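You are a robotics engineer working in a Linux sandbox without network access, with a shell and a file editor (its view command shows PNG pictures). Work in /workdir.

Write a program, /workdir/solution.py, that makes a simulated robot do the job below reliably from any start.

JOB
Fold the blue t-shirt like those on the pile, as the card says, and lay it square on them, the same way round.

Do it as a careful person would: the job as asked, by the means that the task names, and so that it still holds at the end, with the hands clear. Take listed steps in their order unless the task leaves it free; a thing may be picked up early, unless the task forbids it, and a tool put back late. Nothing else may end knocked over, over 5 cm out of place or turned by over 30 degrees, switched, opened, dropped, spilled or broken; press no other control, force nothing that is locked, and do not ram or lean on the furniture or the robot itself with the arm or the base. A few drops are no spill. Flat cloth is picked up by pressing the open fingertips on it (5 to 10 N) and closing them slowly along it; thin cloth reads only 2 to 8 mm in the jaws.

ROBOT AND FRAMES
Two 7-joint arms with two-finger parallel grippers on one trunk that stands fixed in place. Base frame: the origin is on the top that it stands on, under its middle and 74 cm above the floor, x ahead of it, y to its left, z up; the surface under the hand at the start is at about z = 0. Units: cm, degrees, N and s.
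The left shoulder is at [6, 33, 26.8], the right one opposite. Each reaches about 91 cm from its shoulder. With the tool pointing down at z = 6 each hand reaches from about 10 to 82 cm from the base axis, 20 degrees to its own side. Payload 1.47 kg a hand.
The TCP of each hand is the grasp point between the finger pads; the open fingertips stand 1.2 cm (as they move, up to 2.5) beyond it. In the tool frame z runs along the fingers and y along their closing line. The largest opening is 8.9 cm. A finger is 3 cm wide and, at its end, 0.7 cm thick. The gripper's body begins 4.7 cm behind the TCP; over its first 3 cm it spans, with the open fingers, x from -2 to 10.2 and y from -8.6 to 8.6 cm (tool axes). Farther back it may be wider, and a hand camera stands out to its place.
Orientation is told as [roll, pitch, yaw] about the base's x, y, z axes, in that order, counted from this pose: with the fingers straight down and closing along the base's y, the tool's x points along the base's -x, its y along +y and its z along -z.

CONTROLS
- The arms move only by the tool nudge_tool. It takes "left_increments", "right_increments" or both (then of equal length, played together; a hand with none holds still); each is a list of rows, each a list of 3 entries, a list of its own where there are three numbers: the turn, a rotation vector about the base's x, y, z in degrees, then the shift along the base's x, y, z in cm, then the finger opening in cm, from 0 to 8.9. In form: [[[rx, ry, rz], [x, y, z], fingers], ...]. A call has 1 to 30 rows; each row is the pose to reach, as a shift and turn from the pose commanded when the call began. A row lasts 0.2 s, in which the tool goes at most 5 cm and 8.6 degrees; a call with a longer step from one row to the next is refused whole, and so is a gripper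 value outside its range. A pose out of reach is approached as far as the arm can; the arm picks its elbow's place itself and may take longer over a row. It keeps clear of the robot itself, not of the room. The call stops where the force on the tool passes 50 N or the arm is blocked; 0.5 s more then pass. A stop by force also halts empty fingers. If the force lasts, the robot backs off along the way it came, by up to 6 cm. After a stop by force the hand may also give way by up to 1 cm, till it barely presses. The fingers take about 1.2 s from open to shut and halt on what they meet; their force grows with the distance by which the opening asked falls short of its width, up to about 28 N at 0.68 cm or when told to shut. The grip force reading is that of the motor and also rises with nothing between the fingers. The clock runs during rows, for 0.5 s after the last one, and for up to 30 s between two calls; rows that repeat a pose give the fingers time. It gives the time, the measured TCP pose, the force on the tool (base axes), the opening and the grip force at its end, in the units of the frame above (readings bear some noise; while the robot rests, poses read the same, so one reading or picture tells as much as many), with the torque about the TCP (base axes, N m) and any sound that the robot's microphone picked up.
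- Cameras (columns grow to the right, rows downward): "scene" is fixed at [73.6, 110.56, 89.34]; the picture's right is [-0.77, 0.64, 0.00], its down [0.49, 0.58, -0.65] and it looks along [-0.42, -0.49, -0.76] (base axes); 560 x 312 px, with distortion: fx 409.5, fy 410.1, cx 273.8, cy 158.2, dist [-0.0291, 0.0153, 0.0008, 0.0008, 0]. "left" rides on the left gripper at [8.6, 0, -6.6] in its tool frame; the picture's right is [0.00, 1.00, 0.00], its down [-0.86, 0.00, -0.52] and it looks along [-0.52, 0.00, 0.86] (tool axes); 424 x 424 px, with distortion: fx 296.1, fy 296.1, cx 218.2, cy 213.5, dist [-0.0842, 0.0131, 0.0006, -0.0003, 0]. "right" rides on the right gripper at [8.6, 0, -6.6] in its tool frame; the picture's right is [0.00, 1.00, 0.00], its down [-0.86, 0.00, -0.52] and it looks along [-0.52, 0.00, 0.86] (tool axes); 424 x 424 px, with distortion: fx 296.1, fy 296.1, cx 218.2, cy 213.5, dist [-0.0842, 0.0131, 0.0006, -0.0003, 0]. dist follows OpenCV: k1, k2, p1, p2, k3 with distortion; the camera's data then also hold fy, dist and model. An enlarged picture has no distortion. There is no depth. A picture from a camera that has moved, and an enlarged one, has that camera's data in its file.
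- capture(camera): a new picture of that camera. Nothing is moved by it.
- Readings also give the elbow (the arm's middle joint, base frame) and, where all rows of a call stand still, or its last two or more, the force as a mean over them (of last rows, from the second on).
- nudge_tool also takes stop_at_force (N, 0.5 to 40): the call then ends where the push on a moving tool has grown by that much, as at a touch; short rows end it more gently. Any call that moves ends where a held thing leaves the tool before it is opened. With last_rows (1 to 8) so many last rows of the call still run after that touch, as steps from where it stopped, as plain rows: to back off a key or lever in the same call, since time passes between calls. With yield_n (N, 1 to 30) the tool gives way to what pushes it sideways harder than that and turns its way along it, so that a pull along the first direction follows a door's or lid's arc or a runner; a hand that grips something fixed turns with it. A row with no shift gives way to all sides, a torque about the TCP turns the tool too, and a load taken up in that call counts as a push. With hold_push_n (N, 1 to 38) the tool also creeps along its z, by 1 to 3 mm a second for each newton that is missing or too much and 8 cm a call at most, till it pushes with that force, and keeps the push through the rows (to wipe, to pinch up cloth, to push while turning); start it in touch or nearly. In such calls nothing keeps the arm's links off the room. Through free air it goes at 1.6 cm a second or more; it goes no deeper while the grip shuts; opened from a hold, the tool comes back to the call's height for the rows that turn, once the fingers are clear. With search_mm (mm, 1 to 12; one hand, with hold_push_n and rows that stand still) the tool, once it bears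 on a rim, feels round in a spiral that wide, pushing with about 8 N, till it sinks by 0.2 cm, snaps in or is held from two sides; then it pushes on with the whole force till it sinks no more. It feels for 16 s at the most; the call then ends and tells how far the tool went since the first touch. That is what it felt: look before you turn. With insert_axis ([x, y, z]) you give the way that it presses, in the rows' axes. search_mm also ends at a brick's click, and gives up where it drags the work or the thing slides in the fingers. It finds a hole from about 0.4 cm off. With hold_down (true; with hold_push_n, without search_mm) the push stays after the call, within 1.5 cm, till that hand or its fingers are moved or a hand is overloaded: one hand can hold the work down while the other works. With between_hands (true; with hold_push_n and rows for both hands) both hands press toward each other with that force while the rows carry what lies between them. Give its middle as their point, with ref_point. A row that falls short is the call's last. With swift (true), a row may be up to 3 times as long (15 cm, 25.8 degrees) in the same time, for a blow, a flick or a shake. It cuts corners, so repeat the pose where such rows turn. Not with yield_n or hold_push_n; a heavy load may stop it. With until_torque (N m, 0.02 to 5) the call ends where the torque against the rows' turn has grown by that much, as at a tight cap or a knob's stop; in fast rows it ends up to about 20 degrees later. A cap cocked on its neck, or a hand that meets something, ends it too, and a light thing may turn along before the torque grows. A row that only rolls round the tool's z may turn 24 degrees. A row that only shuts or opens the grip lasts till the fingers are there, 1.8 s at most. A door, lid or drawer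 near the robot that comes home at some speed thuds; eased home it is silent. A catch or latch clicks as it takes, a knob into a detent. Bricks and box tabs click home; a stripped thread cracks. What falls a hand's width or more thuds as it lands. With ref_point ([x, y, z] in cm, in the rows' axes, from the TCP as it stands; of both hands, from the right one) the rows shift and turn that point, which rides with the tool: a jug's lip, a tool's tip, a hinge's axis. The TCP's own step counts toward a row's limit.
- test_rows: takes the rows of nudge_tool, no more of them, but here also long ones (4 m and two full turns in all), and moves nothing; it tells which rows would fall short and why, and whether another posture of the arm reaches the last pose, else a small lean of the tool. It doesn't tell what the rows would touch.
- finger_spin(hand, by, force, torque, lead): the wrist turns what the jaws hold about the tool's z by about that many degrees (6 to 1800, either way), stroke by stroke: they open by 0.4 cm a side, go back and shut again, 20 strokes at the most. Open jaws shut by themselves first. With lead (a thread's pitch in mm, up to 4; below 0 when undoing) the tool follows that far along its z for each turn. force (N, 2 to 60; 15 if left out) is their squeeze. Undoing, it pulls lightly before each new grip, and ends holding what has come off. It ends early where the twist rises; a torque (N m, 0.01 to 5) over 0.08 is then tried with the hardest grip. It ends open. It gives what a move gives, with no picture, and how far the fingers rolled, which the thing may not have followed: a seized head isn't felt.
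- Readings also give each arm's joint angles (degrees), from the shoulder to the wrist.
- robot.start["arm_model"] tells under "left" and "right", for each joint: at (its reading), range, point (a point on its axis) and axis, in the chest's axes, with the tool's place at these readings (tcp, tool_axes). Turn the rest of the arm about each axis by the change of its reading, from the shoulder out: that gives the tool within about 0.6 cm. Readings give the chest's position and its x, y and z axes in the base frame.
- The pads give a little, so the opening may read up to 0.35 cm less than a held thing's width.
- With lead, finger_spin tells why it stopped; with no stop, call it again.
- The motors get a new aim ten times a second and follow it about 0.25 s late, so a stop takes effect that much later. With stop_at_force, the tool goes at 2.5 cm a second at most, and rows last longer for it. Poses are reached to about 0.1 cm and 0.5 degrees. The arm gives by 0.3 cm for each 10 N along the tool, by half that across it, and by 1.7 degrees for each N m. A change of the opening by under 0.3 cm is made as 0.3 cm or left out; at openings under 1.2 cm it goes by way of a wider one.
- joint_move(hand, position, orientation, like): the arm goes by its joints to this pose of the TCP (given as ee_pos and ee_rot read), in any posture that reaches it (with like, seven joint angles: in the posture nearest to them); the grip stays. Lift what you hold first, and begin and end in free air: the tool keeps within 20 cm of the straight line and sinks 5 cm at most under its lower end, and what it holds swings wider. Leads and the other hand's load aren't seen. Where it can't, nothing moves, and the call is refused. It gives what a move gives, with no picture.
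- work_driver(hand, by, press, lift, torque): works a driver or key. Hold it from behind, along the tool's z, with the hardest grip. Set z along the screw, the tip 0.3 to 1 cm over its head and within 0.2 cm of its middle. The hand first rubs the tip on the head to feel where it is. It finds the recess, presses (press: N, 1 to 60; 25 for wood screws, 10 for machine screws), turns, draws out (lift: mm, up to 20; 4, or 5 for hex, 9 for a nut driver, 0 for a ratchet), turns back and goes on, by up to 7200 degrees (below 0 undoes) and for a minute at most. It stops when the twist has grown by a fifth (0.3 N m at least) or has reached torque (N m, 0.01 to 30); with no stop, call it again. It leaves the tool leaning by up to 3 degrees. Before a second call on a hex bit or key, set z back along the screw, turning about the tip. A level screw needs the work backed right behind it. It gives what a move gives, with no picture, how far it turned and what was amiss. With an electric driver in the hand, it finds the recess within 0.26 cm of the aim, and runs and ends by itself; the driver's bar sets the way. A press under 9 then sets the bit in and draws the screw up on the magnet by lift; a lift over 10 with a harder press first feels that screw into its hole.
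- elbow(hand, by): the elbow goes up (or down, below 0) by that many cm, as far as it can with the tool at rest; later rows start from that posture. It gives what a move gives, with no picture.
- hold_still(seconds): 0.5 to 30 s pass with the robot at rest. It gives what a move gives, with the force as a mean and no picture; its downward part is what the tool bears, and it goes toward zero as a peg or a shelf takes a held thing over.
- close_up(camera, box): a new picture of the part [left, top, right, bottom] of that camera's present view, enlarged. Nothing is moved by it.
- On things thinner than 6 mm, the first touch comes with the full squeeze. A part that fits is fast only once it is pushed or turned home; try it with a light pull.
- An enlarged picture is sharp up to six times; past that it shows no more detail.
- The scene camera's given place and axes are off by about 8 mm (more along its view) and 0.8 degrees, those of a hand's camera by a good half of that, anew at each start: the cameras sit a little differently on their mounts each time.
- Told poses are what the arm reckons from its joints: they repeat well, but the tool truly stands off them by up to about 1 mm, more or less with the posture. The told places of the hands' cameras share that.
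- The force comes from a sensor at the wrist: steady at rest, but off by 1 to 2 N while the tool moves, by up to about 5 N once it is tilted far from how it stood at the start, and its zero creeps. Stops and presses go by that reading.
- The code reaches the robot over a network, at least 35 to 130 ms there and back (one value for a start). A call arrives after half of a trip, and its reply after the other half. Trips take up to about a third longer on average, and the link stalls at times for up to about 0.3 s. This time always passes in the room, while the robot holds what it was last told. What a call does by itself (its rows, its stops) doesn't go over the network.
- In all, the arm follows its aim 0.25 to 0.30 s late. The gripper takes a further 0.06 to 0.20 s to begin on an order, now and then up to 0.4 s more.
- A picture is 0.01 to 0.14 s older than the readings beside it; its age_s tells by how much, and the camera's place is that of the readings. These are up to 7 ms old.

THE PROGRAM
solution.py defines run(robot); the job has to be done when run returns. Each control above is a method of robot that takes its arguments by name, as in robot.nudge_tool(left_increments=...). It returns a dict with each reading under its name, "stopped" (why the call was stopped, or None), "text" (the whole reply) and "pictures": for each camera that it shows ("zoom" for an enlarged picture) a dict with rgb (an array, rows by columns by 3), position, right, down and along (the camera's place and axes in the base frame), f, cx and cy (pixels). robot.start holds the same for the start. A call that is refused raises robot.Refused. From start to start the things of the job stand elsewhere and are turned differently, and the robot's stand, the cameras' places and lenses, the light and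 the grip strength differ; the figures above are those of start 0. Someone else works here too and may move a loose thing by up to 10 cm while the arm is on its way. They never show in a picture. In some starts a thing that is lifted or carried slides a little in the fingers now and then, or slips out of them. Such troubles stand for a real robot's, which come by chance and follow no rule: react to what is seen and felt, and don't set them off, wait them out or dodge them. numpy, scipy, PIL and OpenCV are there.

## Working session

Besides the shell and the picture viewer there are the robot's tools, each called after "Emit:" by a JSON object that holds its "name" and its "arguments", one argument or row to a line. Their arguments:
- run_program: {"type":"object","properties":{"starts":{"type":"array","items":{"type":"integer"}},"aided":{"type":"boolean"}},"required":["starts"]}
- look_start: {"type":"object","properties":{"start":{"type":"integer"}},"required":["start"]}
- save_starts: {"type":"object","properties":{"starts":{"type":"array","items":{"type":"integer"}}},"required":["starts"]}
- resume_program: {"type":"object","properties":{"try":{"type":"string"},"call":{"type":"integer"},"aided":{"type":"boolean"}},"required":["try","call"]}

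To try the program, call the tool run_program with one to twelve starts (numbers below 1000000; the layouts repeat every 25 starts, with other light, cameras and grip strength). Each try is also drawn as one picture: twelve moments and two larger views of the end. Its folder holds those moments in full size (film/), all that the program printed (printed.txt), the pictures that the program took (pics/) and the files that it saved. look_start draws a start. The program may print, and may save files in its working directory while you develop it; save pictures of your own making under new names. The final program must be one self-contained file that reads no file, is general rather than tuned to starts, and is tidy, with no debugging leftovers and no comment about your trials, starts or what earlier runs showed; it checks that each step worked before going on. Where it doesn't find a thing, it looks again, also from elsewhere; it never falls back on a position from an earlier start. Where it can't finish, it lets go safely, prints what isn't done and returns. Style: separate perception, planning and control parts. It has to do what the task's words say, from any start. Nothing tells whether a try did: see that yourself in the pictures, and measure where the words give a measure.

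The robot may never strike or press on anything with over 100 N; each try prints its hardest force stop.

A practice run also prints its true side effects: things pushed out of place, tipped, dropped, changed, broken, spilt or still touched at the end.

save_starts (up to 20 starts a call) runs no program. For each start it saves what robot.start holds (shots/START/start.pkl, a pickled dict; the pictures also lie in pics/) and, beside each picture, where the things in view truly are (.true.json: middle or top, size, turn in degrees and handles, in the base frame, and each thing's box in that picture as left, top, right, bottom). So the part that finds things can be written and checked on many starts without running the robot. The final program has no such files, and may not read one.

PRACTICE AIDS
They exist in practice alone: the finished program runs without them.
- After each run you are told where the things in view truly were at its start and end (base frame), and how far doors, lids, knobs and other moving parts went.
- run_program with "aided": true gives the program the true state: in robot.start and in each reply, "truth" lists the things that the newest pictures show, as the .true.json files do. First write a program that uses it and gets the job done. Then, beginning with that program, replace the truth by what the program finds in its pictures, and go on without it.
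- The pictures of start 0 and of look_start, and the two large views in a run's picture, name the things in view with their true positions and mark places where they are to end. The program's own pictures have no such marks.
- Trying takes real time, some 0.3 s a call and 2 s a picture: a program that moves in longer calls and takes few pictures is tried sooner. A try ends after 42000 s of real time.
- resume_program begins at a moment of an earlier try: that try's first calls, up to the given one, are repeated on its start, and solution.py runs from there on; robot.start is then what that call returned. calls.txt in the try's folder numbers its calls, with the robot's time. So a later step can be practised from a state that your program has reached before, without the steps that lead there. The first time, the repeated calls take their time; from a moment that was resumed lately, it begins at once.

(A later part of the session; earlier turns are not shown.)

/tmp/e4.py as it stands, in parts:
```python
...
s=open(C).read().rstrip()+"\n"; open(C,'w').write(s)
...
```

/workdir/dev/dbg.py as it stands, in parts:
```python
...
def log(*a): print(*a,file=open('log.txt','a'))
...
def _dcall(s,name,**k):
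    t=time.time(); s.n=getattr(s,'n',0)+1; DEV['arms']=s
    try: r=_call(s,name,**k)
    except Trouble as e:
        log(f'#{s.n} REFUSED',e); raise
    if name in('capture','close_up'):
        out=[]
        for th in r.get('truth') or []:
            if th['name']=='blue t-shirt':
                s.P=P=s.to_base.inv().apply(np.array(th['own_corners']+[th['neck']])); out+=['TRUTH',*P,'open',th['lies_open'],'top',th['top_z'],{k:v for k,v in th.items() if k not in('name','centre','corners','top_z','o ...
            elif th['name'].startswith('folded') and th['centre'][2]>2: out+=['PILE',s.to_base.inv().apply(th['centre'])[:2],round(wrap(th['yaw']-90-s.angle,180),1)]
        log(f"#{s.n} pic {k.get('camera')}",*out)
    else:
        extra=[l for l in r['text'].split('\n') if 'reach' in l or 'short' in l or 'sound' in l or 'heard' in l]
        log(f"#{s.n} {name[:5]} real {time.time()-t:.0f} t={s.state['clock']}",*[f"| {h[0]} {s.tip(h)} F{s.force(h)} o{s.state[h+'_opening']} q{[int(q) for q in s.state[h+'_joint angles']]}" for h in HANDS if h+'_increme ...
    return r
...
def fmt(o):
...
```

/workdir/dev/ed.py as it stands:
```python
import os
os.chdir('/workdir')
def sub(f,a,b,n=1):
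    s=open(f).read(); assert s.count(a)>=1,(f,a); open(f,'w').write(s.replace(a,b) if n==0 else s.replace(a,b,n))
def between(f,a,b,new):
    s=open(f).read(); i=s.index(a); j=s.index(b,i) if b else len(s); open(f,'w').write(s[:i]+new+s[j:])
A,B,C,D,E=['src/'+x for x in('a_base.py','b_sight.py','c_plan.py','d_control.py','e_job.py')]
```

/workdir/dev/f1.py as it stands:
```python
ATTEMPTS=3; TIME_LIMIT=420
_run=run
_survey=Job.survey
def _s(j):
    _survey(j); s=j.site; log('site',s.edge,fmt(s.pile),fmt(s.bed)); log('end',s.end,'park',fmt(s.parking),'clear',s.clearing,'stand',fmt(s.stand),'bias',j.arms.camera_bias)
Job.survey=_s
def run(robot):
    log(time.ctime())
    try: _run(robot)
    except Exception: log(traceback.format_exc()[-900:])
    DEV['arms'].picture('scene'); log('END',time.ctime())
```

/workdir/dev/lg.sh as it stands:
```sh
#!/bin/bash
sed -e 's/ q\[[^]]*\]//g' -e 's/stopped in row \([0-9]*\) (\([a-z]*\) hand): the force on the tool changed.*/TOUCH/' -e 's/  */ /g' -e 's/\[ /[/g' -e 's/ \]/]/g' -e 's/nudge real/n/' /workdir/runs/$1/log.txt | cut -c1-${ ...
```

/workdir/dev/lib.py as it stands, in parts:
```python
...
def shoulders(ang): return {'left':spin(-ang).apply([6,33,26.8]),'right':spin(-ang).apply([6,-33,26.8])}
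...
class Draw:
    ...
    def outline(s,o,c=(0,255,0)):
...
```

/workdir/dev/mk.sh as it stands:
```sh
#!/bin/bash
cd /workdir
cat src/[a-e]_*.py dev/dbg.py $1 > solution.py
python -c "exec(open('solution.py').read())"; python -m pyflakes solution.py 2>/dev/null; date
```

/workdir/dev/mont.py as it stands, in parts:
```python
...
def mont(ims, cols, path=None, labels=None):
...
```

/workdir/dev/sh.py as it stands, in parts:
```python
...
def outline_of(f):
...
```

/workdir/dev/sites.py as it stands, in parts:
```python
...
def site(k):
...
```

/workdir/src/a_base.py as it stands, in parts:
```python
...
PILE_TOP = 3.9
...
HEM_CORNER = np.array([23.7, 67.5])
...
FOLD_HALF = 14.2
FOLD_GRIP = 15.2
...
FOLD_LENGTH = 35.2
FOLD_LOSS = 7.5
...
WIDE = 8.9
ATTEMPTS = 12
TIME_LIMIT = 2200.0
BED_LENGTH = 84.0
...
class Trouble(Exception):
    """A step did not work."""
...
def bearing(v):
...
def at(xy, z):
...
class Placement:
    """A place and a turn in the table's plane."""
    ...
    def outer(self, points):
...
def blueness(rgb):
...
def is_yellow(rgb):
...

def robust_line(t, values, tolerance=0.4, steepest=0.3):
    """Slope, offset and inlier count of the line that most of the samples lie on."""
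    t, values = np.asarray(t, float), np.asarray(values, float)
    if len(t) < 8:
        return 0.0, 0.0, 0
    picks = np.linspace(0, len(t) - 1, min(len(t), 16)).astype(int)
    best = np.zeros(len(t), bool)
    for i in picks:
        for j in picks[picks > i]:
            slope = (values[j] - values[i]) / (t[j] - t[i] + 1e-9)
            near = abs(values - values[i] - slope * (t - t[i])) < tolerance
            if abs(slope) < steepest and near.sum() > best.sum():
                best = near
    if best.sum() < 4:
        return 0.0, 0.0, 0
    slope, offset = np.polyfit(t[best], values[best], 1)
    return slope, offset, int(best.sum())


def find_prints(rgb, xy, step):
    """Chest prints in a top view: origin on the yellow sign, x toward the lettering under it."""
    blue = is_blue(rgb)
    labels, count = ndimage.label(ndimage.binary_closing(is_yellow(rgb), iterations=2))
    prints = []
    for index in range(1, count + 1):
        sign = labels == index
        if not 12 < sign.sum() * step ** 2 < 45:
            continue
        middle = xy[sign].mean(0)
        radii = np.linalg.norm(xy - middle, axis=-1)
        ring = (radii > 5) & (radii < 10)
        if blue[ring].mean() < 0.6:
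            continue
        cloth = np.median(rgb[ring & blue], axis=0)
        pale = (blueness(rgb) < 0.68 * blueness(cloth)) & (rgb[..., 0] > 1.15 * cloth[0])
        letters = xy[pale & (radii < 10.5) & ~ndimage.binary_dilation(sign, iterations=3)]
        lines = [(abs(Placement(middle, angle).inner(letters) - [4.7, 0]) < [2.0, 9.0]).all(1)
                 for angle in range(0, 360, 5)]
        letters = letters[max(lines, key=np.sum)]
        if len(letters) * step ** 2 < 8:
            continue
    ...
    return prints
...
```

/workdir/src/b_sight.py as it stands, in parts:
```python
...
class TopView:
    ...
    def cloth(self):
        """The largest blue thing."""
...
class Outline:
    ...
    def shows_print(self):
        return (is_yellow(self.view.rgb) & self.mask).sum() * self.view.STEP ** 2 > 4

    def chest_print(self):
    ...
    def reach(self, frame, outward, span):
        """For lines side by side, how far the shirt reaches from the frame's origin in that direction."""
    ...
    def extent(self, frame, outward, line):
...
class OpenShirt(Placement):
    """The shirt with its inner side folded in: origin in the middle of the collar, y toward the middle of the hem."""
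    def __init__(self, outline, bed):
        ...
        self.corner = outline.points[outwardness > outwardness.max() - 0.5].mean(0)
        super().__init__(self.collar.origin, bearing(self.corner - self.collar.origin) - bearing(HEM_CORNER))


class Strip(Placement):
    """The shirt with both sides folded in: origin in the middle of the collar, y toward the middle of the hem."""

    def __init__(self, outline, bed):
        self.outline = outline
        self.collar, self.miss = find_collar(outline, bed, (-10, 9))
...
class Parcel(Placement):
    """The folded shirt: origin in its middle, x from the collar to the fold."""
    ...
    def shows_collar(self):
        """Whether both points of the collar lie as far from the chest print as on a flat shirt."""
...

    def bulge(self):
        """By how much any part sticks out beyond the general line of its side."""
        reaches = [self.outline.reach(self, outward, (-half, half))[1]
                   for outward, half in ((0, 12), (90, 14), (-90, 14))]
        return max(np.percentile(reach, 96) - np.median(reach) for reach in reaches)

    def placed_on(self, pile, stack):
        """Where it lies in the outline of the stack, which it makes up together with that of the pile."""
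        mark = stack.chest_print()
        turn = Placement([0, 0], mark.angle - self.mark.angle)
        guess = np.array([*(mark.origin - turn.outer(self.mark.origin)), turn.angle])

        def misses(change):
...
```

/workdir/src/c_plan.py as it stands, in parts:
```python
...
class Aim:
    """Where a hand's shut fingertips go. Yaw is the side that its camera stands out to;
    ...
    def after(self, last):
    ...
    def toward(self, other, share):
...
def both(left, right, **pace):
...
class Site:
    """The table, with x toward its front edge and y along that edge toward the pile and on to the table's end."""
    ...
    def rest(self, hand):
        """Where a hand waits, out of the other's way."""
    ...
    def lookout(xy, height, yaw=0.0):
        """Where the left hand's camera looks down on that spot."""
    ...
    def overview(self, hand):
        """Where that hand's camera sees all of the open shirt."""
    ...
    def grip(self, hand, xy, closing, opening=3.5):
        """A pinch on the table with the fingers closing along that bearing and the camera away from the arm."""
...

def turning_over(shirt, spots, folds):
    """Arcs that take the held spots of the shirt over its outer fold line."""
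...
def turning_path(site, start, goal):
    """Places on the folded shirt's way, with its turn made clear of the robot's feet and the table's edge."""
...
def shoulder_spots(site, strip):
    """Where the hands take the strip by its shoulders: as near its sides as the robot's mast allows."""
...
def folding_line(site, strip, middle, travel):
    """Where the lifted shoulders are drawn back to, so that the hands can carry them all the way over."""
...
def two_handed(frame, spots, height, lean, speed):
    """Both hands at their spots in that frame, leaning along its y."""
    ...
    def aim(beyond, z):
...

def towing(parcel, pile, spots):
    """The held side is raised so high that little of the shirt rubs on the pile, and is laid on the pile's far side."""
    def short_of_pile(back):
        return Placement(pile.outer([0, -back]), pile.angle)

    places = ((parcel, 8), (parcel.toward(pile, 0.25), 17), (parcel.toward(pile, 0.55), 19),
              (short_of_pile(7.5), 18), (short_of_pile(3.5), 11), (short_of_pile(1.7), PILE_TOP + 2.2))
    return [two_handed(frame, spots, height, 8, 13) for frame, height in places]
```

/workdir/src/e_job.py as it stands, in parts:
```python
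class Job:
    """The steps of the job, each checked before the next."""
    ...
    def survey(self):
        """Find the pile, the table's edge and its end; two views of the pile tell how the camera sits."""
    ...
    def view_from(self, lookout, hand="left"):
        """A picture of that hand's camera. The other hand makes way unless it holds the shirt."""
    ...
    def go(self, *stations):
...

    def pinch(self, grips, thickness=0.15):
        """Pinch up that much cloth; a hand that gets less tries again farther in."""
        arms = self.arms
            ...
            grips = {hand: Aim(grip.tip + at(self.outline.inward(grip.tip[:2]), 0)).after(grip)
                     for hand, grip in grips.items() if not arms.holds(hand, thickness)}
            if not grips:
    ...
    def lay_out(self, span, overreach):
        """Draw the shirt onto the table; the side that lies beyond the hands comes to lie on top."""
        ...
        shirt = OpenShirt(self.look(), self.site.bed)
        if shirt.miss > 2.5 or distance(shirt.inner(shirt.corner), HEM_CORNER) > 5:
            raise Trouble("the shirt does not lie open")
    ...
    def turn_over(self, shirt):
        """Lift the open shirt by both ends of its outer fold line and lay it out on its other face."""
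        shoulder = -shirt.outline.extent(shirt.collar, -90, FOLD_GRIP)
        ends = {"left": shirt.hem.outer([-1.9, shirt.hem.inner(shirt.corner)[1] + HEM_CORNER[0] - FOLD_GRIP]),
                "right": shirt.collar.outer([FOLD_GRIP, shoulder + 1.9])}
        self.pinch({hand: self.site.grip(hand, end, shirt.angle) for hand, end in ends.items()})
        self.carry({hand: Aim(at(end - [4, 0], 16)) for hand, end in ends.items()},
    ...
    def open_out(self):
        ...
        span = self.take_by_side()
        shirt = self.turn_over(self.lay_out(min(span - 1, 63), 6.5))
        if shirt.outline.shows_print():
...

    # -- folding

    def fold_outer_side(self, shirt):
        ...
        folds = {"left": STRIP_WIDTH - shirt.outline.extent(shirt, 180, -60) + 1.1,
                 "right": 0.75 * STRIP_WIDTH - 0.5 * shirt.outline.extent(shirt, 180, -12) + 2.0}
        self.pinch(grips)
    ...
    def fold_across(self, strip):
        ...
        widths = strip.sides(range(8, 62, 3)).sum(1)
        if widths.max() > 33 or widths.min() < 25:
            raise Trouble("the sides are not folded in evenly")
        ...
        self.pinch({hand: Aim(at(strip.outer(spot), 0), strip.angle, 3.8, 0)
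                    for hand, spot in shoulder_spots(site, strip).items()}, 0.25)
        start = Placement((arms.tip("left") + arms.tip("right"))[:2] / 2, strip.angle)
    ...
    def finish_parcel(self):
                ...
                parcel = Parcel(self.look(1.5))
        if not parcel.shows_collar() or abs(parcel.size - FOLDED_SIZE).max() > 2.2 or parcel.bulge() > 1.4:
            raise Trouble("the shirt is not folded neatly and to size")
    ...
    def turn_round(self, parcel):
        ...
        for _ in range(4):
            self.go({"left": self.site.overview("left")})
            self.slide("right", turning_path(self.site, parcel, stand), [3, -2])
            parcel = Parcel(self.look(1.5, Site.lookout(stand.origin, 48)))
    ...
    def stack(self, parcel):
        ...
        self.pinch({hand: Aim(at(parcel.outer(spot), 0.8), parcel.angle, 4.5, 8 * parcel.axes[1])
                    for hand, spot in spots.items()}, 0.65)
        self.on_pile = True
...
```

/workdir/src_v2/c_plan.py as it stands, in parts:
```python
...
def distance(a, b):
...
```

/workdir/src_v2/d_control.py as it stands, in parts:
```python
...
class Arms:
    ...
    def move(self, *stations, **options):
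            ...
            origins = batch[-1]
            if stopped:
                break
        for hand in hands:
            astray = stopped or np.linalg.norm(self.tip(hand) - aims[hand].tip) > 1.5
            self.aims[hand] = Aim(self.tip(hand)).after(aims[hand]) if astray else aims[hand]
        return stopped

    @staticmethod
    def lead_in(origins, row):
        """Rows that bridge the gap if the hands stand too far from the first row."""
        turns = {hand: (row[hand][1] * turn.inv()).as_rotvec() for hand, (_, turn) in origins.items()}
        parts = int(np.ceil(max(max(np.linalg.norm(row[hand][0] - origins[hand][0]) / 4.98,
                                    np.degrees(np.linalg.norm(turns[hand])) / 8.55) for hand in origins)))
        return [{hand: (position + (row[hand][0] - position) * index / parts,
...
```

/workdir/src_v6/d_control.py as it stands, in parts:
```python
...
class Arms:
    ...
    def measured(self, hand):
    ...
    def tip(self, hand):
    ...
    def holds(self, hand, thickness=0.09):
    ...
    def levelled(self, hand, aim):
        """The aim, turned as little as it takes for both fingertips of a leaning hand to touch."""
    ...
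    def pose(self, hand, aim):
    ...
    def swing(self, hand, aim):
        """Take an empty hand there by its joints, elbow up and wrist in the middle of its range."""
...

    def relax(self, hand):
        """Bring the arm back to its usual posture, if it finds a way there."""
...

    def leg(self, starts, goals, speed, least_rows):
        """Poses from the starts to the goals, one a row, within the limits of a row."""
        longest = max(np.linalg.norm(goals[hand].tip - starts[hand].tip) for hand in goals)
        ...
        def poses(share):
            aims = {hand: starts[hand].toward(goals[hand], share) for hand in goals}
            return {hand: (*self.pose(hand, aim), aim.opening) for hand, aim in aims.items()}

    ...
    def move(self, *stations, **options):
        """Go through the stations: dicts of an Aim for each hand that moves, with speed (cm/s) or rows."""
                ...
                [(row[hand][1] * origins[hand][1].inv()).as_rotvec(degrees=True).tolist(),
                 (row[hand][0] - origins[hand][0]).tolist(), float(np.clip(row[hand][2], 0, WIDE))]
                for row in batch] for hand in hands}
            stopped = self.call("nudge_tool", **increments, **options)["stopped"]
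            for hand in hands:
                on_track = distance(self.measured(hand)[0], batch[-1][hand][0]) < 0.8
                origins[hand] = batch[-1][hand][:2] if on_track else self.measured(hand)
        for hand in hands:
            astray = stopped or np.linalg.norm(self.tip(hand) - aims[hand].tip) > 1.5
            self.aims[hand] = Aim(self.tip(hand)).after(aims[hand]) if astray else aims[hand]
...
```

View /workdir/v/a.png

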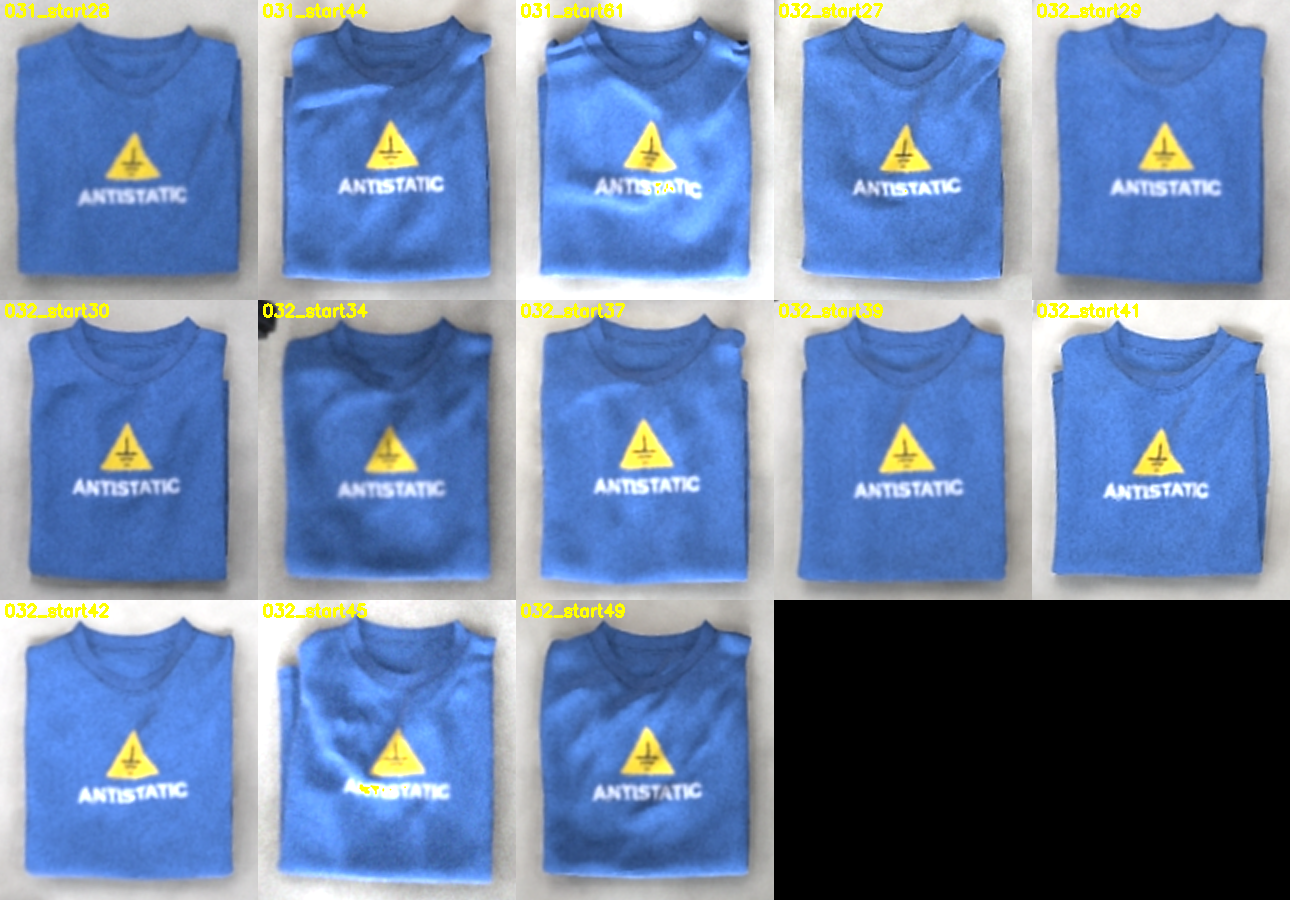

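```bash
cd /workdir; for s in 032_start45 032_start37 032_start39 032_start41 032_start30 031_start44 031_start61; do echo "== $s"; dev/lg.sh $s 200 | awk '/^>> stack/{f=1} /^>> check/{f=0} f' | grep -v 'pic\|^>> stack' | sed -e 's/ n [0-9]* t=[0-9.]*//'; done
```

```text
== 032_start45
>> pinch (l:Aim([14.8 21.2 0.8] y6) r:Aim([37.6 23. 0.8] y6) 0.7)
#154 | l [14.9 21.2 3.] F[-0.3 0.7 0.] o4.56 | r [37.6 22.8 3.] F[-0.3 0.4 0.2] o4.48 
#155 | l [14.9 21.2 0.3] F[0.2 0.5 3.5] o4.56 TOUCH
#156 | r [37.6 23. 0.4] F[-0.4 0.1 3.6] o4.51 TOUCH
#157 | l [15.2 21.2 0.7] F[0.4 -0.4 10.5] o0.56 | r [37.6 23.2 0.7] F[-1.5 -1.8 12.8] o0.8 
#158 | l [14.7 21.3 0.3] F[0.6 2.2 3.2] o4.48 
#159 | l [14.8 20.1 2.9] F[0.1 0.6 0.1] o4.48 
#160 | l [15.1 20.2 0.8] F[0.3 0.9 3.2] o4.48 TOUCH
#161 | l [15.1 20.3 0.9] F[-0.1 1.2 5.2] o0.72 
#162 | l [10.2 54.2 5.9] F[0.5 0.5 0.] o0.67 | r [32.2 59.9 5.9] F[-1.2 -1.4 0.6] o0.67 
#164 | l [10. 55.7 18.1] F[-0.1 1. -0.1] o2.48 | r [32. 61.4 17.9] F[-0.7 -0.4 -1.4] o2.48 
== 032_start37
>> pinch (l:Aim([11.4 28. 0.8] y1) r:Aim([34.3 28.9 0.8] y1) 0.7)
#153 | l [11.3 28.1 2.9] F[-0.2 0.2 0.1] o4.48 | r [34.3 28.8 3.] F[-0.5 0.2 0.2] o4.51 
#154 | l [11.5 28. 0.5] F[0.2 0.5 2.6] o4.51 TOUCH
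#155 | r [34.4 29. 0.5] F[-0.7 0.6 3.1] o4.48 TOUCH
#156 | l [11.8 28. 0.7] F[-0.2 -0.2 9.7] o0.64 | r [34.4 29.1 0.7] F[-0.7 -0.3 10.1] o0.7 
#157 | l [11.3 28. 0.5] F[0.4 0.9 1.3] o4.51 
#158 | l [11.5 27. 2.9] F[-0.2 0.4 0.1] o4.51 
#159 | l [11.5 27.1 0.8] F[0.3 -0. 2.4] o4.54 TOUCH
#160 | l [11.7 27.1 0.9] F[-0.5 -0.9 7.7] o0.9 
#161 | l [10.6 61.2 5.8] F[0.1 0.1 1.] o0.83 | r [33.4 64. 6.] F[-0.6 -0.4 1.4] o0.64 
#163 | l [10.6 62.7 18.1] F[-0.4 0.1 0.] o2.53 | r [33.2 65.7 18.2] F[-0.4 0.7 1.] o2.53 
== 032_start39
>> pinch (l:Aim([10.6 28.2 0.8] y3) r:Aim([33.9 29.8 0.8] y3) 0.7)
#139 | l [10.4 28.1 3.] F[-0.3 0.7 -0.5] o4.49 | r [33.9 29.9 3.] F[0.4 0.2 0.4] o4.52 
#140 | l [10.7 28.2 0.4] F[0. 0.6 2.5] o4.52 TOUCH
#141 | r [33.9 29.8 0.4] F[0.1 0.2 3.] o4.56 TOUCH
#142 | l [11. 28.2 0.7] F[0.2 -0.8 11.7] o0.83 | r [34. 29.9 0.7] F[-0.1 -1. 10.7] o0.65 
#143 | r [33.8 29.7 0.4] F[0.3 1. 2.5] o4.44 
#144 | r [33.2 29.1 2.9] F[0.1 0.2 0.1] o4.44 
#145 | r [33.3 29. 0.7] F[-0.1 0.2 2.4] o4.44 TOUCH
#146 | r [33.3 29.1 0.9] F[-1.1 -0.2 7.1] o1.0 
#147 | l [8. 62.4 5.9] F[0.2 0.8 0.3] o0.68 | r [30.1 65.4 5.9] F[0.4 -0.3 2.4] o0.83 
#149 | l [7.8 63.9 18.1] F[-0.1 0.3 -0.2] o2.48 | r [30. 66.9 17.9] F[0.5 0.5 0.2] o2.52 
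== 032_start41
>> pinch (l:Aim([14.5 21.7 0.8] y-2) r:Aim([39. 19.7 0.8] y-2) 0.7)
#153 | l [14.4 21.7 2.9] F[-0.8 -0.1 -0.4] o4.49 | r [39. 19.7 3.1] F[-0.2 -0.1 -0.1] o4.49 
#154 | l [14.6 21.7 0.5] F[-0.3 -0.4 2.7] o4.49 TOUCH
#155 | r [39. 19.7 0.5] F[-0.1 -0.2 2.5] o4.51 TOUCH
#156 | l [14.8 21.7 0.7] F[-1.1 0.8 9.6] o0.72 | r [39.1 19.9 0.7] F[0.1 -1.1 11.3] o0.65 
#157 | r [38.9 19.6 0.4] F[0.2 0.4 1.8] o4.56 
#158 | r [38.3 18.9 3.] F[0.1 -0.3 -0.2] o4.56 
#159 | r [38.3 19. 0.6] F[0.1 -1.1 5.] o3.65 TOUCH
#160 | r [38.3 19.1 0.7] F[-0.1 -2.4 10.7] o0.77 
#161 | l [14.6 55.5 6.] F[-0.6 -0.6 0.1] o0.67 | r [38.2 55.1 5.8] F[0.1 -1.1 1.2] o0.67 
#163 | l [14.5 57. 18.1] F[-0.8 -0.1 0.3] o2.47 | r [38.2 56.7 17.8] F[0.1 -0.1 -0.4] o2.47 
== 032_start30
>> pinch (l:Aim([13.6 19.8 0.8] y4) r:Aim([37.3 21. 0.8] y4) 0.7)
#134 | l [13.6 19.9 3.] F[-0.6 -1.1 0.3] o4.52 | r [37.3 21. 3.] F[-0.3 0. -0.3] o4.52 
#135 | l [13.7 19.7 0.5] F[-0.3 -1.8 4.3] o3.8 TOUCH
#136 | r [37.3 21.1 0.4] F[0.1 0.1 2.9] o4.56 TOUCH
#137 | l [14. 19.6 0.7] F[-0.1 -0.4 8.3] o0.76 | r [37.3 21.3 0.7] F[-0.8 -0.3 11.6] o0.84 
#138 | l [11.7 53.6 5.7] F[-0.2 -0.9 0.2] o0.68 | r [35.2 55.2 5.6] F[-0.6 -0.2 0.9] o0.76 
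#140 | l [11.7 55.1 18.1] F[-0.4 -0.9 -0.1] o2.47 | r [35.1 57. 17.8] F[0.1 0.2 -0.4] o2.47 
== 031_start44
>> pinch (l:Aim([10.4 28. 0.8] y6) r:Aim([32.7 31.8 0.8] y6) 0.7)
#157 | l [10.4 27.9 3.1] F[-0.8 -0.4 0.7] o4.52 | r [32.7 31.8 3.] F[-0.9 0.2 -0.4] o4.48 
#158 | l [10.5 28. 0.5] F[0.1 -0.6 3.4] o4.56 TOUCH
#159 | r [32.7 31.9 0.5] F[-0.8 0.1 2.4] o4.48 TOUCH
#160 | l [10.7 28. 0.7] F[-0.6 -1.9 11.9] o1.08 | r [32.6 32. 0.7] F[-1. 0.6 8.4] o0.69 
#161 | l [6.7 61.4 5.8] F[-1.1 -0.7 1.3] o0.99 | r [28.5 66.5 5.9] F[0.9 -2.1 3.2] o0.56 
#163 | l [6.6 62.9 18.] F[-0.7 -0.3 0.6] o2.48 | r [28.4 68.1 17.8] F[1.1 -1.2 0.8] o2.48 
== 031_start61
>> pinch (l:Aim([26.3 -7. 0.8] y-1) r:Aim([50. -7.4 0.8] y-1) 0.7)
#141 | l [26.4 -7.1 3.] F[-0.1 0.2 0.5] o4.57 | r [50. -7.4 3.] F[0.6 0.1 -0.4] o4.43 
#142 | l [26.4 -7.1 0.7] F[0.1 0.3 3.4] o4.57 TOUCH
#143 | r [50.1 -7.4 0.4] F[0.8 0.1 2.1] o4.46 TOUCH
#144 | l [26.5 -7.3 0.8] F[0.1 0.3 9.5] o0.76 | r [50.3 -7.4 0.8] F[0.3 -1.6 10.4] o0.79 
#145 | l [26.9 26.7 5.7] F[0.1 -0.1 1.] o0.65 | r [50.5 27.7 5.7] F[-0.2 -0.9 1.8] o0.68 
#147 | l [27. 28. 18.] F[0.2 0.4 0.3] o2.45 | r [50.7 29.2 17.9] F[0.5 0.2 -0.5] o2.48 
```

```bash
cd /workdir; cp -r src src_v7; cd dev; cat > /tmp/x.py <<'EOF'
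from ed import *
# A: aims after a stop
sub(D,"return {hand: (*self.pose(hand, aim), aim.opening) for hand, aim in aims.items()}","return {hand: (*self.pose(hand, aim), aim) for hand, aim in aims.items()}")
sub(D,"float(np.clip(row[hand][2], 0, WIDE))]","float(np.clip(row[hand][2].opening, 0, WIDE))]")
sub(D,'''        for hand in hands:
            astray = stopped or np.linalg.norm(self.tip(hand) - aims[hand].tip) > 1.5
            self.aims[hand] = Aim(self.tip(hand)).after(aims[hand]) if astray else aims[hand]
        return stopped
''','''                if stopped:
                    aims[hand] = Aim(opening=aims[hand].opening).after(self.reached(hand, batch))
        for hand in hands:
            astray = stopped or distance(self.tip(hand), aims[hand].tip) > 1.5
            self.aims[hand] = Aim(self.tip(hand)).after(aims[hand]) if astray else aims[hand]
        return stopped

    def reached(self, hand, rows):
        """The aim of the row at which the hand stands."""
        position, turn = self.measured(hand)
        return min((row[hand] for row in rows),
                   key=lambda pose: distance(pose[0], position) + 20 * (pose[1] * turn.inv()).magnitude())[2]
''')
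sub(D,'''"""Poses from the starts to the goals, one a row, within the limits of a row."""''','''"""Position, turn and aim of each hand, row by row from the starts to the goals."""''')
# B: posture for the turn
between(D,"    def relax(self, hand):","    def leg(",'''    def relax(self, hand, aim=None):
        """Bring the arm into its usual posture, where it stands or at that aim, if it finds a way there."""
        try:
            self.swing(hand, aim or self.aims[hand])
        except Trouble:
            pass

''')
sub(E,'''            self.go({"left": self.site.overview("left")})
''','''            self.go({"left": self.site.rest("left")})
            self.arms.relax("right", Aim(at(parcel.origin, 18), parcel.angle + 90, WIDE, 0))
''')
# C: tow lag
between(C,"def towing(","\n\n# ---" if False else None,'''def towing(parcel, pile, spots):
    """The held side is raised so high that little of the shirt rubs on the pile, and is laid on the pile's far side.

    The goal allows for how the cloth shifts as the fingers let go."""
    goal = Placement(pile.outer([-0.8, -0.8]), pile.angle - 2.8)

    def short_of_goal(back):
        return Placement(goal.outer([0, -back]), goal.angle)

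    places = ((parcel, 8), (parcel.toward(goal, 0.25), 17), (parcel.toward(goal, 0.55), 19),
              (short_of_goal(5.8), 18), (short_of_goal(1.8), 11), (goal, PILE_TOP + 2.2))
    return [two_handed(frame, spots, height, 8, 13) for frame, height in places]
''')
# E: lay gate
sub(E,'''        if shirt.miss > 2.5 or distance(shirt.inner(shirt.corner), HEM_CORNER) > 5:''','''        if shirt.miss > 2.5 or shirt.skew > 8:''')
between(E,"        shirt = self.turn_over(self.lay_out(min","    # -- folding",'''        shirt = self.lay_out(min(span - 1, 63), 6.5)
        for _ in range(4):
            shirt = self.turn_over(shirt)
            if shirt.lies_true() and not shirt.outline.shows_print():
                return shirt
        raise Trouble("the shirt does not come to lie flat on its front")

''')
between(E,"        shoulder = -shirt.outline.extent(shirt.collar","        self.pinch({hand: self.site.grip(hand, end",'''        ends = fold_line_ends(shirt)
''')
sub(C,"def turning_over(",'''def fold_line_ends(shirt):
    """Where the outer fold line meets the hem and the shoulder, just inside the cloth."""
    across = shirt.hem.inner(shirt.corner)[1] + HEM_CORNER[0] - FOLD_GRIP
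    return both(shirt.hem.outer([shirt.outline.extent(shirt.hem, 0, across) - 1.9, across]),
                shirt.collar.outer([FOLD_GRIP, 1.9 - shirt.outline.extent(shirt.collar, -90, FOLD_GRIP)]))


def turning_over(''')
sub(B,'''bearing(self.corner - self.collar.origin) - bearing(HEM_CORNER))
''','''bearing(self.corner - self.collar.origin) - bearing(HEM_CORNER))
        self.skew = distance(self.inner(self.corner), HEM_CORNER)

    def lies_true(self):
        """Whether the hem's corner and all of the inner fold lie where they should."""
        inner = [self.outline.extent(self, 180, -down) for down in range(8, 62, 4)]
        return self.skew < 4 and FOLD_HALF - 2 < min(inner) and max(inner) < FOLD_HALF + 1.6
''')
sub(E,"0.5 * shirt.outline.extent(shirt, 180, -12) + 2.0}","0.5 * shirt.outline.extent(shirt, 180, -12) + 2.6}")
sub(E,"widths.max() > 33 or","widths.max() > 31.3 or")
between(B,"    def bulge(self):","    def placed_on",'''    def bulge(self):
        """By how much any part sticks out beyond the general line of its side, or the hem from under the shoulders."""
        reaches = [self.outline.reach(self, outward, (-half, half))[1]
                   for outward, half in ((0, 12), (90, 14), (-90, 14))]
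        bulges = [np.percentile(reach, 96) - np.median(reach) for reach in reaches]
        for side in (1, -1):
            shoulder, *hem = [self.outline.extent(self, 90 * side, side * (self.size[0] / 2 - down))
                              for down in (4.6, 10, 12)]
            bulges.append(max(hem) - shoulder)
        return max(bulges)

''')
sub(E,"or parcel.bulge() > 1.4:","or parcel.bulge() > 1.45:")
# pinch thickness per hand
sub(E,'''    def pinch(self, grips, thickness=0.15):
        """Pinch up that much cloth; a hand that gets less tries again farther in."""''','''    def pinch(self, grips, least=both(0.15, 0.15)):
        """Pinch up at least that much cloth; a hand that gets less tries again farther in."""''')
sub(E,"if not arms.holds(hand, thickness)}","if not arms.holds(hand, least[hand])}")
sub(E,"shoulder_spots(site, strip).items()}, 0.25)","shoulder_spots(site, strip).items()}, both(0.25, 0.25))")
sub(E,"for hand, spot in spots.items()}, 0.65)","for hand, spot in spots.items()}, both(0.65, 0.5))")
sub(A,"TIME_LIMIT = 2200.0","TIME_LIMIT = 2000.0")
sub('dev/dbg.py',"out+=['TRUTH',*P,","out+=['TRUTH',*P,'C',*s.to_base.inv().apply(np.array(th['corners']))[:,:2],")
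EOF
PYTHONPATH=. python /tmp/x.py; tail -5 ../src/c_plan.py; head -5 ../src/d_control.py
cat > /tmp/y.py <<'EOF'
from sh import *
for f in sorted(glob.glob('/workdir/runs/03[12]*/top_*finish*.npz')+glob.glob('/workdir/runs/03[12]*/top_*check_st*.npz')):
    o,P=outline_of(f); p=Parcel(o); print(f[14:],p.size,round(p.bulge(),2),p.shows_collar())
for f in sorted(glob.glob('/workdir/runs/03[12]*/top_*lay_out*.npz')):
    L=open(os.path.dirname(f)+'/log.txt').read(); m=re.search(r'site .*> <\[ *(\S+) +(\S+?) *\]',L); bed=Placement([float(m.group(1)),float(m.group(2))],0)
    o,P=outline_of(f); s=OpenShirt(o,bed); e=fold_line_ends(s); print(f[14:],o.shows_print(),s.lies_true(),round(s.skew,1),round(s.miss,1),s.hem.inner(e['left'])[0].round(1))
EOF
PYTHONPATH=.:$PYTHONPATH python /tmp/y.py
```

```text
        return Placement(goal.outer([0, -back]), goal.angle)

    places = ((parcel, 8), (parcel.toward(goal, 0.25), 17), (parcel.toward(goal, 0.55), 19),
              (short_of_goal(5.8), 18), (short_of_goal(1.8), 11), (goal, PILE_TOP + 2.2))
    return [two_handed(frame, spots, height, 8, 13) for frame, height in places]


# ------------------------------------------------------------------- control

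class Arms:
031_start28/top_121_finish_parcel.npz [35.  31.5] 0.5 True
031_start44/top_116_finish_parcel.npz [36.4 28.9] 1.25 True
031_start44/top_165_check_stack.npz [36.6 30.2] 0.5 True
031_start61/top_119_finish_parcel.npz [36.2 29.7] 1.0 True
031_start61/top_150_check_stack.npz [36.8 31. ] 0.5 True
032_start27/top_122_finish_parcel.npz [36.4 28. ] 0.5 True
032_start29/top_114_finish_parcel.npz [37.2 29. ] 0.5 True
032_start29/top_158_check_stack.npz [36.5 30.1] 0.5 True
032_start30/top_111_finish_parcel.npz [36.5 27.7] 0.5 True
032_start30/top_142_check_stack.npz [36.4 29.9] 1.5 True
032_start34/top_112_finish_parcel.npz [36.1 29. ] 0.5 True
032_start34/top_144_check_stack.npz [36.5 30. ] 0.75 True
032_start37/top_123_finish_parcel.npz [37.3 29. ] 1.0 True
032_start37/top_165_check_stack.npz [37.2 30.5] 1.25 True
032_start39/top_116_finish_parcel.npz [36.7 28.8] 0.5 True
032_start39/top_151_check_stack.npz [36.6 30.3] 1.0 True
032_start41/top_122_finish_parcel.npz [35.2 30.2] 1.38 True
032_start41/top_165_check_stack.npz [35.6 29.8] 0.25 True
032_start42/top_119_finish_parcel.npz [36. 29.] 0.25 True
032_start42/top_153_check_stack.npz [35.7 30.3] 0.25 True
032_start45/top_130_finish_parcel.npz [36.8 30.1] 2.75 True
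032_start45/top_166_check_stack.npz [37.6 34. ] 5.0 True
032_start49/top_120_finish_parcel.npz [35.5 29.1] 1.0 True
031_start28/top_078_lay_out.npz False False 0.8 0.5 -1.9
031_start28/top_091_lay_out.npz False True 0.9 0.8 -1.9
031_start44/top_074_lay_out.npz True False 2.2 0.6 -1.9
031_start44/top_087_lay_out.npz False True 0.3 0.5 -1.9
031_start50/top_128_lay_out.npz False False 1.8 0.5 -1.9
031_start61/top_076_lay_out.npz True True 0.8 0.7 -1.6
031_start61/top_089_lay_out.npz False True 0.9 0.9 -1.6
032_start27/top_076_lay_out.npz True False 2.5 0.9 -1.9
032_start27/top_089_lay_out.npz False True 0.1 0.7 -1.7
032_start29/top_067_lay_out.npz False False 0.8 1.1 -1.6
032_start29/top_080_lay_out.npz False True 1.6 0.7 -1.6
032_start30/top_068_lay_out.npz True False 4.5 0.5 -1.9
032_start30/top_081_lay_out.npz False True 2.0 0.7 -1.9
032_start32/top_105_lay_out.npz False False 2.2 1.5 -1.9
032_start32/top_118_lay_out.npz False False 5.1 1.2 -2.4
032_start34/top_068_lay_out.npz False False 1.6 0.9 -1.9
032_start34/top_081_lay_out.npz False True 0.1 0.8 -1.9
032_start37/top_081_lay_out.npz True False 4.2 0.6 -1.9
032_start37/top_094_lay_out.npz False True 1.7 0.9 -1.9
032_start39/top_074_lay_out.npz False False 0.7 0.5 -1.9
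032_start39/top_087_lay_out.npz False True 0.5 0.9 -1.9
032_start41/top_079_lay_out.npz False False 1.2 0.7 -1.9
032_start41/top_092_lay_out.npz False True 0.1 0.5 -1.8
032_start42/top_076_lay_out.npz True False 2.1 0.5 -1.9
032_start42/top_089_lay_out.npz False True 0.2 0.8 -1.8
032_start43/top_075_lay_out.npz False False 1.2 0.4 -1.9
032_start43/top_088_lay_out.npz False True 1.0 0.8 -1.9
032_start45/top_079_lay_out.npz False False 1.7 0.6 -1.7
032_start45/top_092_lay_out.npz False True 0.9 0.8 -1.7
032_start49/top_078_lay_out.npz False False 2.1 0.5 -1.9
032_start49/top_091_lay_out.npz False True 0.5 0.9 -1.9
```

```bash
cd /workdir/dev; cat > /tmp/y.py <<'EOF'
from sh import *
res={True:[],False:[]}; ims=[];names=[]
for f in sorted(glob.glob('/workdir/runs/0[23]*/top_*lay_out*.npz')):
    o,P=outline_of(f)
    if len(P)==0: continue
    ax=P[4,:2]-(P[0,:2]+P[1,:2])/2; h=P[1,:2]-P[0,:2]; front=bool(ax[0]*h[1]-ax[1]*h[0]>0)^True
    rgb=o.view.rgb; inner=o.depths>3
    cloth=np.median(rgb[inner],axis=0)
    pale=(blueness(rgb)<0.68*blueness(cloth))&(rgb[...,0]>1.15*cloth[0])&inner
    a=pale.sum()/16; y=(is_yellow(rgb)&o.mask).sum()/16
    res[front].append((round(a,1),round(y,1),f[14:17]+f[23:].replace('/top','').replace('_lay_out.npz','')))
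    if 0.3<a<22:
        yy=o.points[:,1].min(); ims.append(Draw(o.view,(yy-3,yy+50),1.2).im); names.append(res[front][-1][2]+' %.0f'%a)
for k in res: print(k,' '.join('%s/%s:%s'%r for r in sorted(res[k])))
mont(ims[:15],5,'/workdir/v/a.png',names)
EOF
PYTHONPATH=.:$PYTHONPATH python /tmp/y.py
```

```text
True 7.2/0.0:02013_056 7.3/0.0:0200_062 10.6/0.0:03232_118 18.0/0.1:02940_073 18.4/0.0:02810_067 18.6/0.6:0281_053 20.2/0.1:03229_067 23.2/23.5:02113_073 24.2/1.5:03245_079 24.8/1.9:02821_064 26.7/1.5:03128_078 26.9/2.5:02815_061 27.1/3.4:03241_079 27.4/2.2:02956_068 27.4/2.5:03249_078 29.8/3.2:03243_075 29.8/4.5:03227_076 30.8/3.6:02926_073 31.5/3.4:03239_074 32.9/3.5:03150_128 33.9/4.1:03237_081 34.9/4.2:03161_076 35.2/3.8:03234_068 35.9/3.4:02948_074 39.1/7.6:03230_068 43.9/8.6:03144_074 47.8/12.0:03242_076 69.9/22.6:02213_078
False 0.0/0.0:02013_070 0.0/0.0:02313_072 0.0/0.0:02810_081 0.0/0.0:02821_078 0.0/0.0:02926_086 0.0/0.0:02940_085 0.0/0.0:02948_086 0.0/0.0:02956_081 0.0/0.0:03128_091 0.0/0.0:03144_087 0.0/0.0:03161_089 0.0/0.0:03227_089 0.0/0.0:03229_080 0.0/0.0:03230_081 0.0/0.0:03232_105 0.0/0.0:03234_081 0.0/0.0:03237_094 0.0/0.0:03239_087 0.0/0.0:03241_092 0.0/0.0:03242_089 0.0/0.0:03243_088 0.0/0.0:03245_092 0.0/0.0:03249_091 7.2/0.0:02023_068
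```

View /workdir/v/a.png

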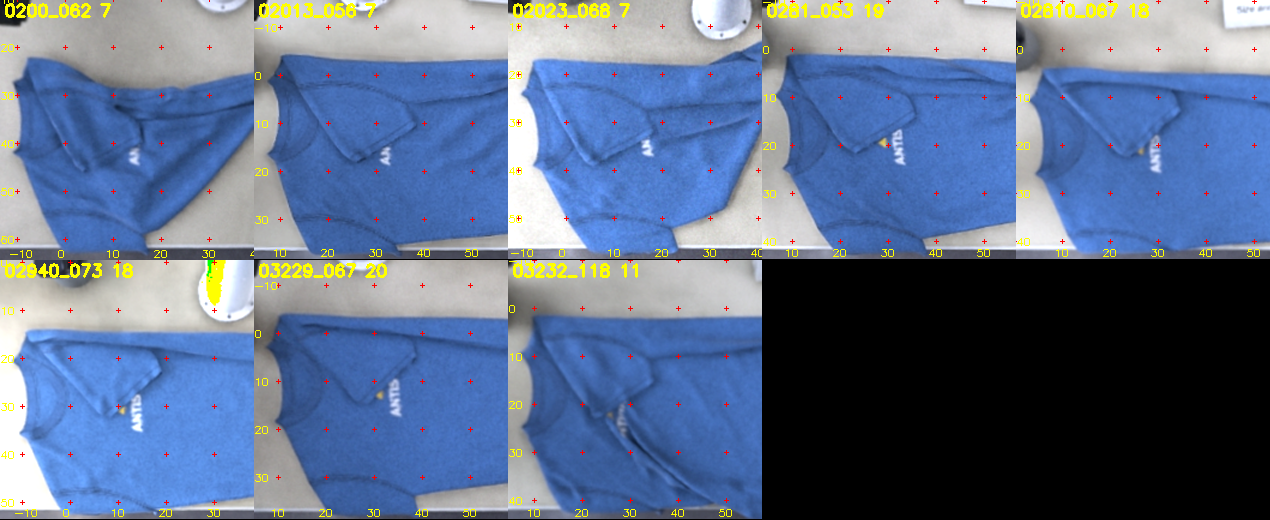

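```bash
cd /workdir/dev; cat > /tmp/x.py <<'EOF'
from ed import *
sub(B,'''def robust_line(''','''def is_printed(rgb, cloth):
    """Where the colours are paler than those of the plain cloth."""
    plain = np.median(rgb[cloth], axis=0)
    return (blueness(rgb) < 0.68 * blueness(plain)) & (rgb[..., 0] > 1.15 * plain[0])


def robust_line(''')
sub(B,'''        cloth = np.median(rgb[ring & blue], axis=0)
        pale = (blueness(rgb) < 0.68 * blueness(cloth)) & (rgb[..., 0] > 1.15 * cloth[0])
        letters = xy[pale & (radii < 10.5) & ~ndimage.binary_dilation(sign, iterations=3)]
''','''        letters = xy[is_printed(rgb, ring & blue) & (radii < 10.5) & ~ndimage.binary_dilation(sign, iterations=3)]
''')
sub(B,'''        return (is_yellow(self.view.rgb) & self.mask).sum() * self.view.STEP ** 2 > 4
''','''        """Whether any of the chest print shows; a folded sleeve may cover most of it."""
        return (is_printed(self.view.rgb, self.mask) & (self.depths > 3)).sum() * self.view.STEP ** 2 > 2.5
''')
EOF
PYTHONPATH=. python /tmp/x.py
cat > k2.py <<'EOF'
def run(robot):
    j=Job(robot); log(time.ctime()); j.survey(); s=j.site; a=j.arms; log('site',s.edge,fmt(s.pile),fmt(s.bed),'stand',fmt(s.stand))
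    def test(name,h,*sts):
        aim=a.aims[h]; rows=[]
        for st in sts:
            g=st.after(aim); rows+=a.leg({h:aim},{h:g},20,1); aim=g
        rows=rows[::-1][::int(np.ceil(len(rows)/30))][::-1]; o=a.measured(h)
        inc={h+'_increments':[[(r[h][1]*o[1].inv()).as_rotvec(degrees=True).tolist(),(r[h][0]-o[0]).tolist(),8.9] for r in rows]}
        log('TEST',name,robot.test_rows(**inc)['text'][:250].replace('\n',' '))
    try:
        strip=Placement(s.bed.origin+[1,0.8],0); strip.hem=strip.outer([0,59.5])
        start=Placement(strip.outer([0,4.5]),0); travel=2*(FOLD_LENGTH-4.5)-FOLD_LOSS
        line=folding_line(s,strip,start.origin,travel)
        for parcel in (Placement([strip.origin[0],line.outer([0,travel+6.5-18])[1]],-86),Placement(s.stand.origin,s.stand.angle-19)):
            j.view_from(s.overview('left'))
            j.go({"left": s.rest("left")})
            a.relax("right", Aim(at(parcel.origin, 18), parcel.angle + 90, WIDE, 0))
            path=turning_path(s,parcel,s.stand); log(fmt(path))
            g=a.levelled('right',Aim(at(parcel.outer([3,-2]),12),parcel.angle+90,WIDE,0)); a.move({'right':g})
            test('low','right',*[Aim(at(p.outer([3,-2]),-0.7),g.yaw+p.angle-parcel.angle) for p in path])
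            a.move(*[{'right':Aim(at(p.outer([3,-2]),11),g.yaw+p.angle-parcel.angle),'speed':11,'rows':3} for p in path])
            a.move({'right':Aim(at(a.tip('right'),16))})
            j.view_from(Site.lookout(s.stand.origin,48))
    except Exception: log(traceback.format_exc()[-900:])
    log('END',time.ctime())
EOF
cd ..; dev/mk.sh dev/f1.py; for s in 13 23 1; do python dev/mock.py $s; grep -c . /tmp/mock/log.txt; grep -A8 Traceback /tmp/mock/log.txt; tail -3 /tmp/mock/log.txt | cut -c1-150; done; dev/mk.sh dev/k2.py
```

```text
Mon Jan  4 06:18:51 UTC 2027
235
#135 nudge real 0 t=362.4 | l [ 2.7 69.5 46. ] F[0. 0. 0.] o8.9 q[-48, -28, 25, 124, 12, 81, 152] 
#136 nudge real 0 t=363.6 | r [ 58.7 -14.9  35. ] F[0. 0. 0.] o8.9 q[26, 5, 11, 95, -1, 79, -141] 
END Mon Jan  4 06:18:54 2027
218
#118 nudge real 0 t=370.0 | l [28.2 75.  46. ] F[0. 0. 0.] o8.9 q[-41, -30, 12, 126, 6, 84, 149] 
#119 nudge real 0 t=371.2 | r [ 36.8 -46.   35. ] F[0. 0. 0.] o8.9 q[27, 18, 13, 81, -4, 80, -139] 
END Mon Jan  4 06:18:56 2027
235
#135 nudge real 0 t=364.4 | l [ 3.  69.6 46. ] F[0. 0. 0.] o8.9 q[83, -55, -56, 126, -43, 92, -138] 
#136 nudge real 0 t=365.6 | r [ 58.5 -18.   35. ] F[0. 0. 0.] o8.9 q[35, -8, 5, 115, 0, 73, -139] 
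END Mon Jan  4 06:18:58 2027
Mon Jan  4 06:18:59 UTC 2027Traceback (most recent call last):
  File "/tmp/x.py", line 2, in <module>
    sub(B,'''def robust_line(''','''def is_printed(rgb, cloth):
    ~~~^^^^^^^^^^^^^^^^^^^^^^^^^^^^^^^^^^^^^^^^^^^^^^^^^^^^^^^^
        """Where the colours are paler than those of the plain cloth."""
        ^^^^^^^^^^^^^^^^^^^^^^^^^^^^^^^^^^^^^^^^^^^^^^^^^^^^^^^^^^^^^^^^
    ...<3 lines>...
    
    
    def robust_line(''')
    ^^^^^^^^^^^^^^^^^^^^
  File "/workdir/dev/ed.py", line 4, in sub
    s=open(f).read(); assert s.count(a)>=1,(f,a); open(f,'w').write(s.replace(a,b) if n==0 else s.replace(a,b,n))
                             ^^^^^^^^^^^^^
AssertionError: ('src/b_sight.py', 'def robust_line(')
```

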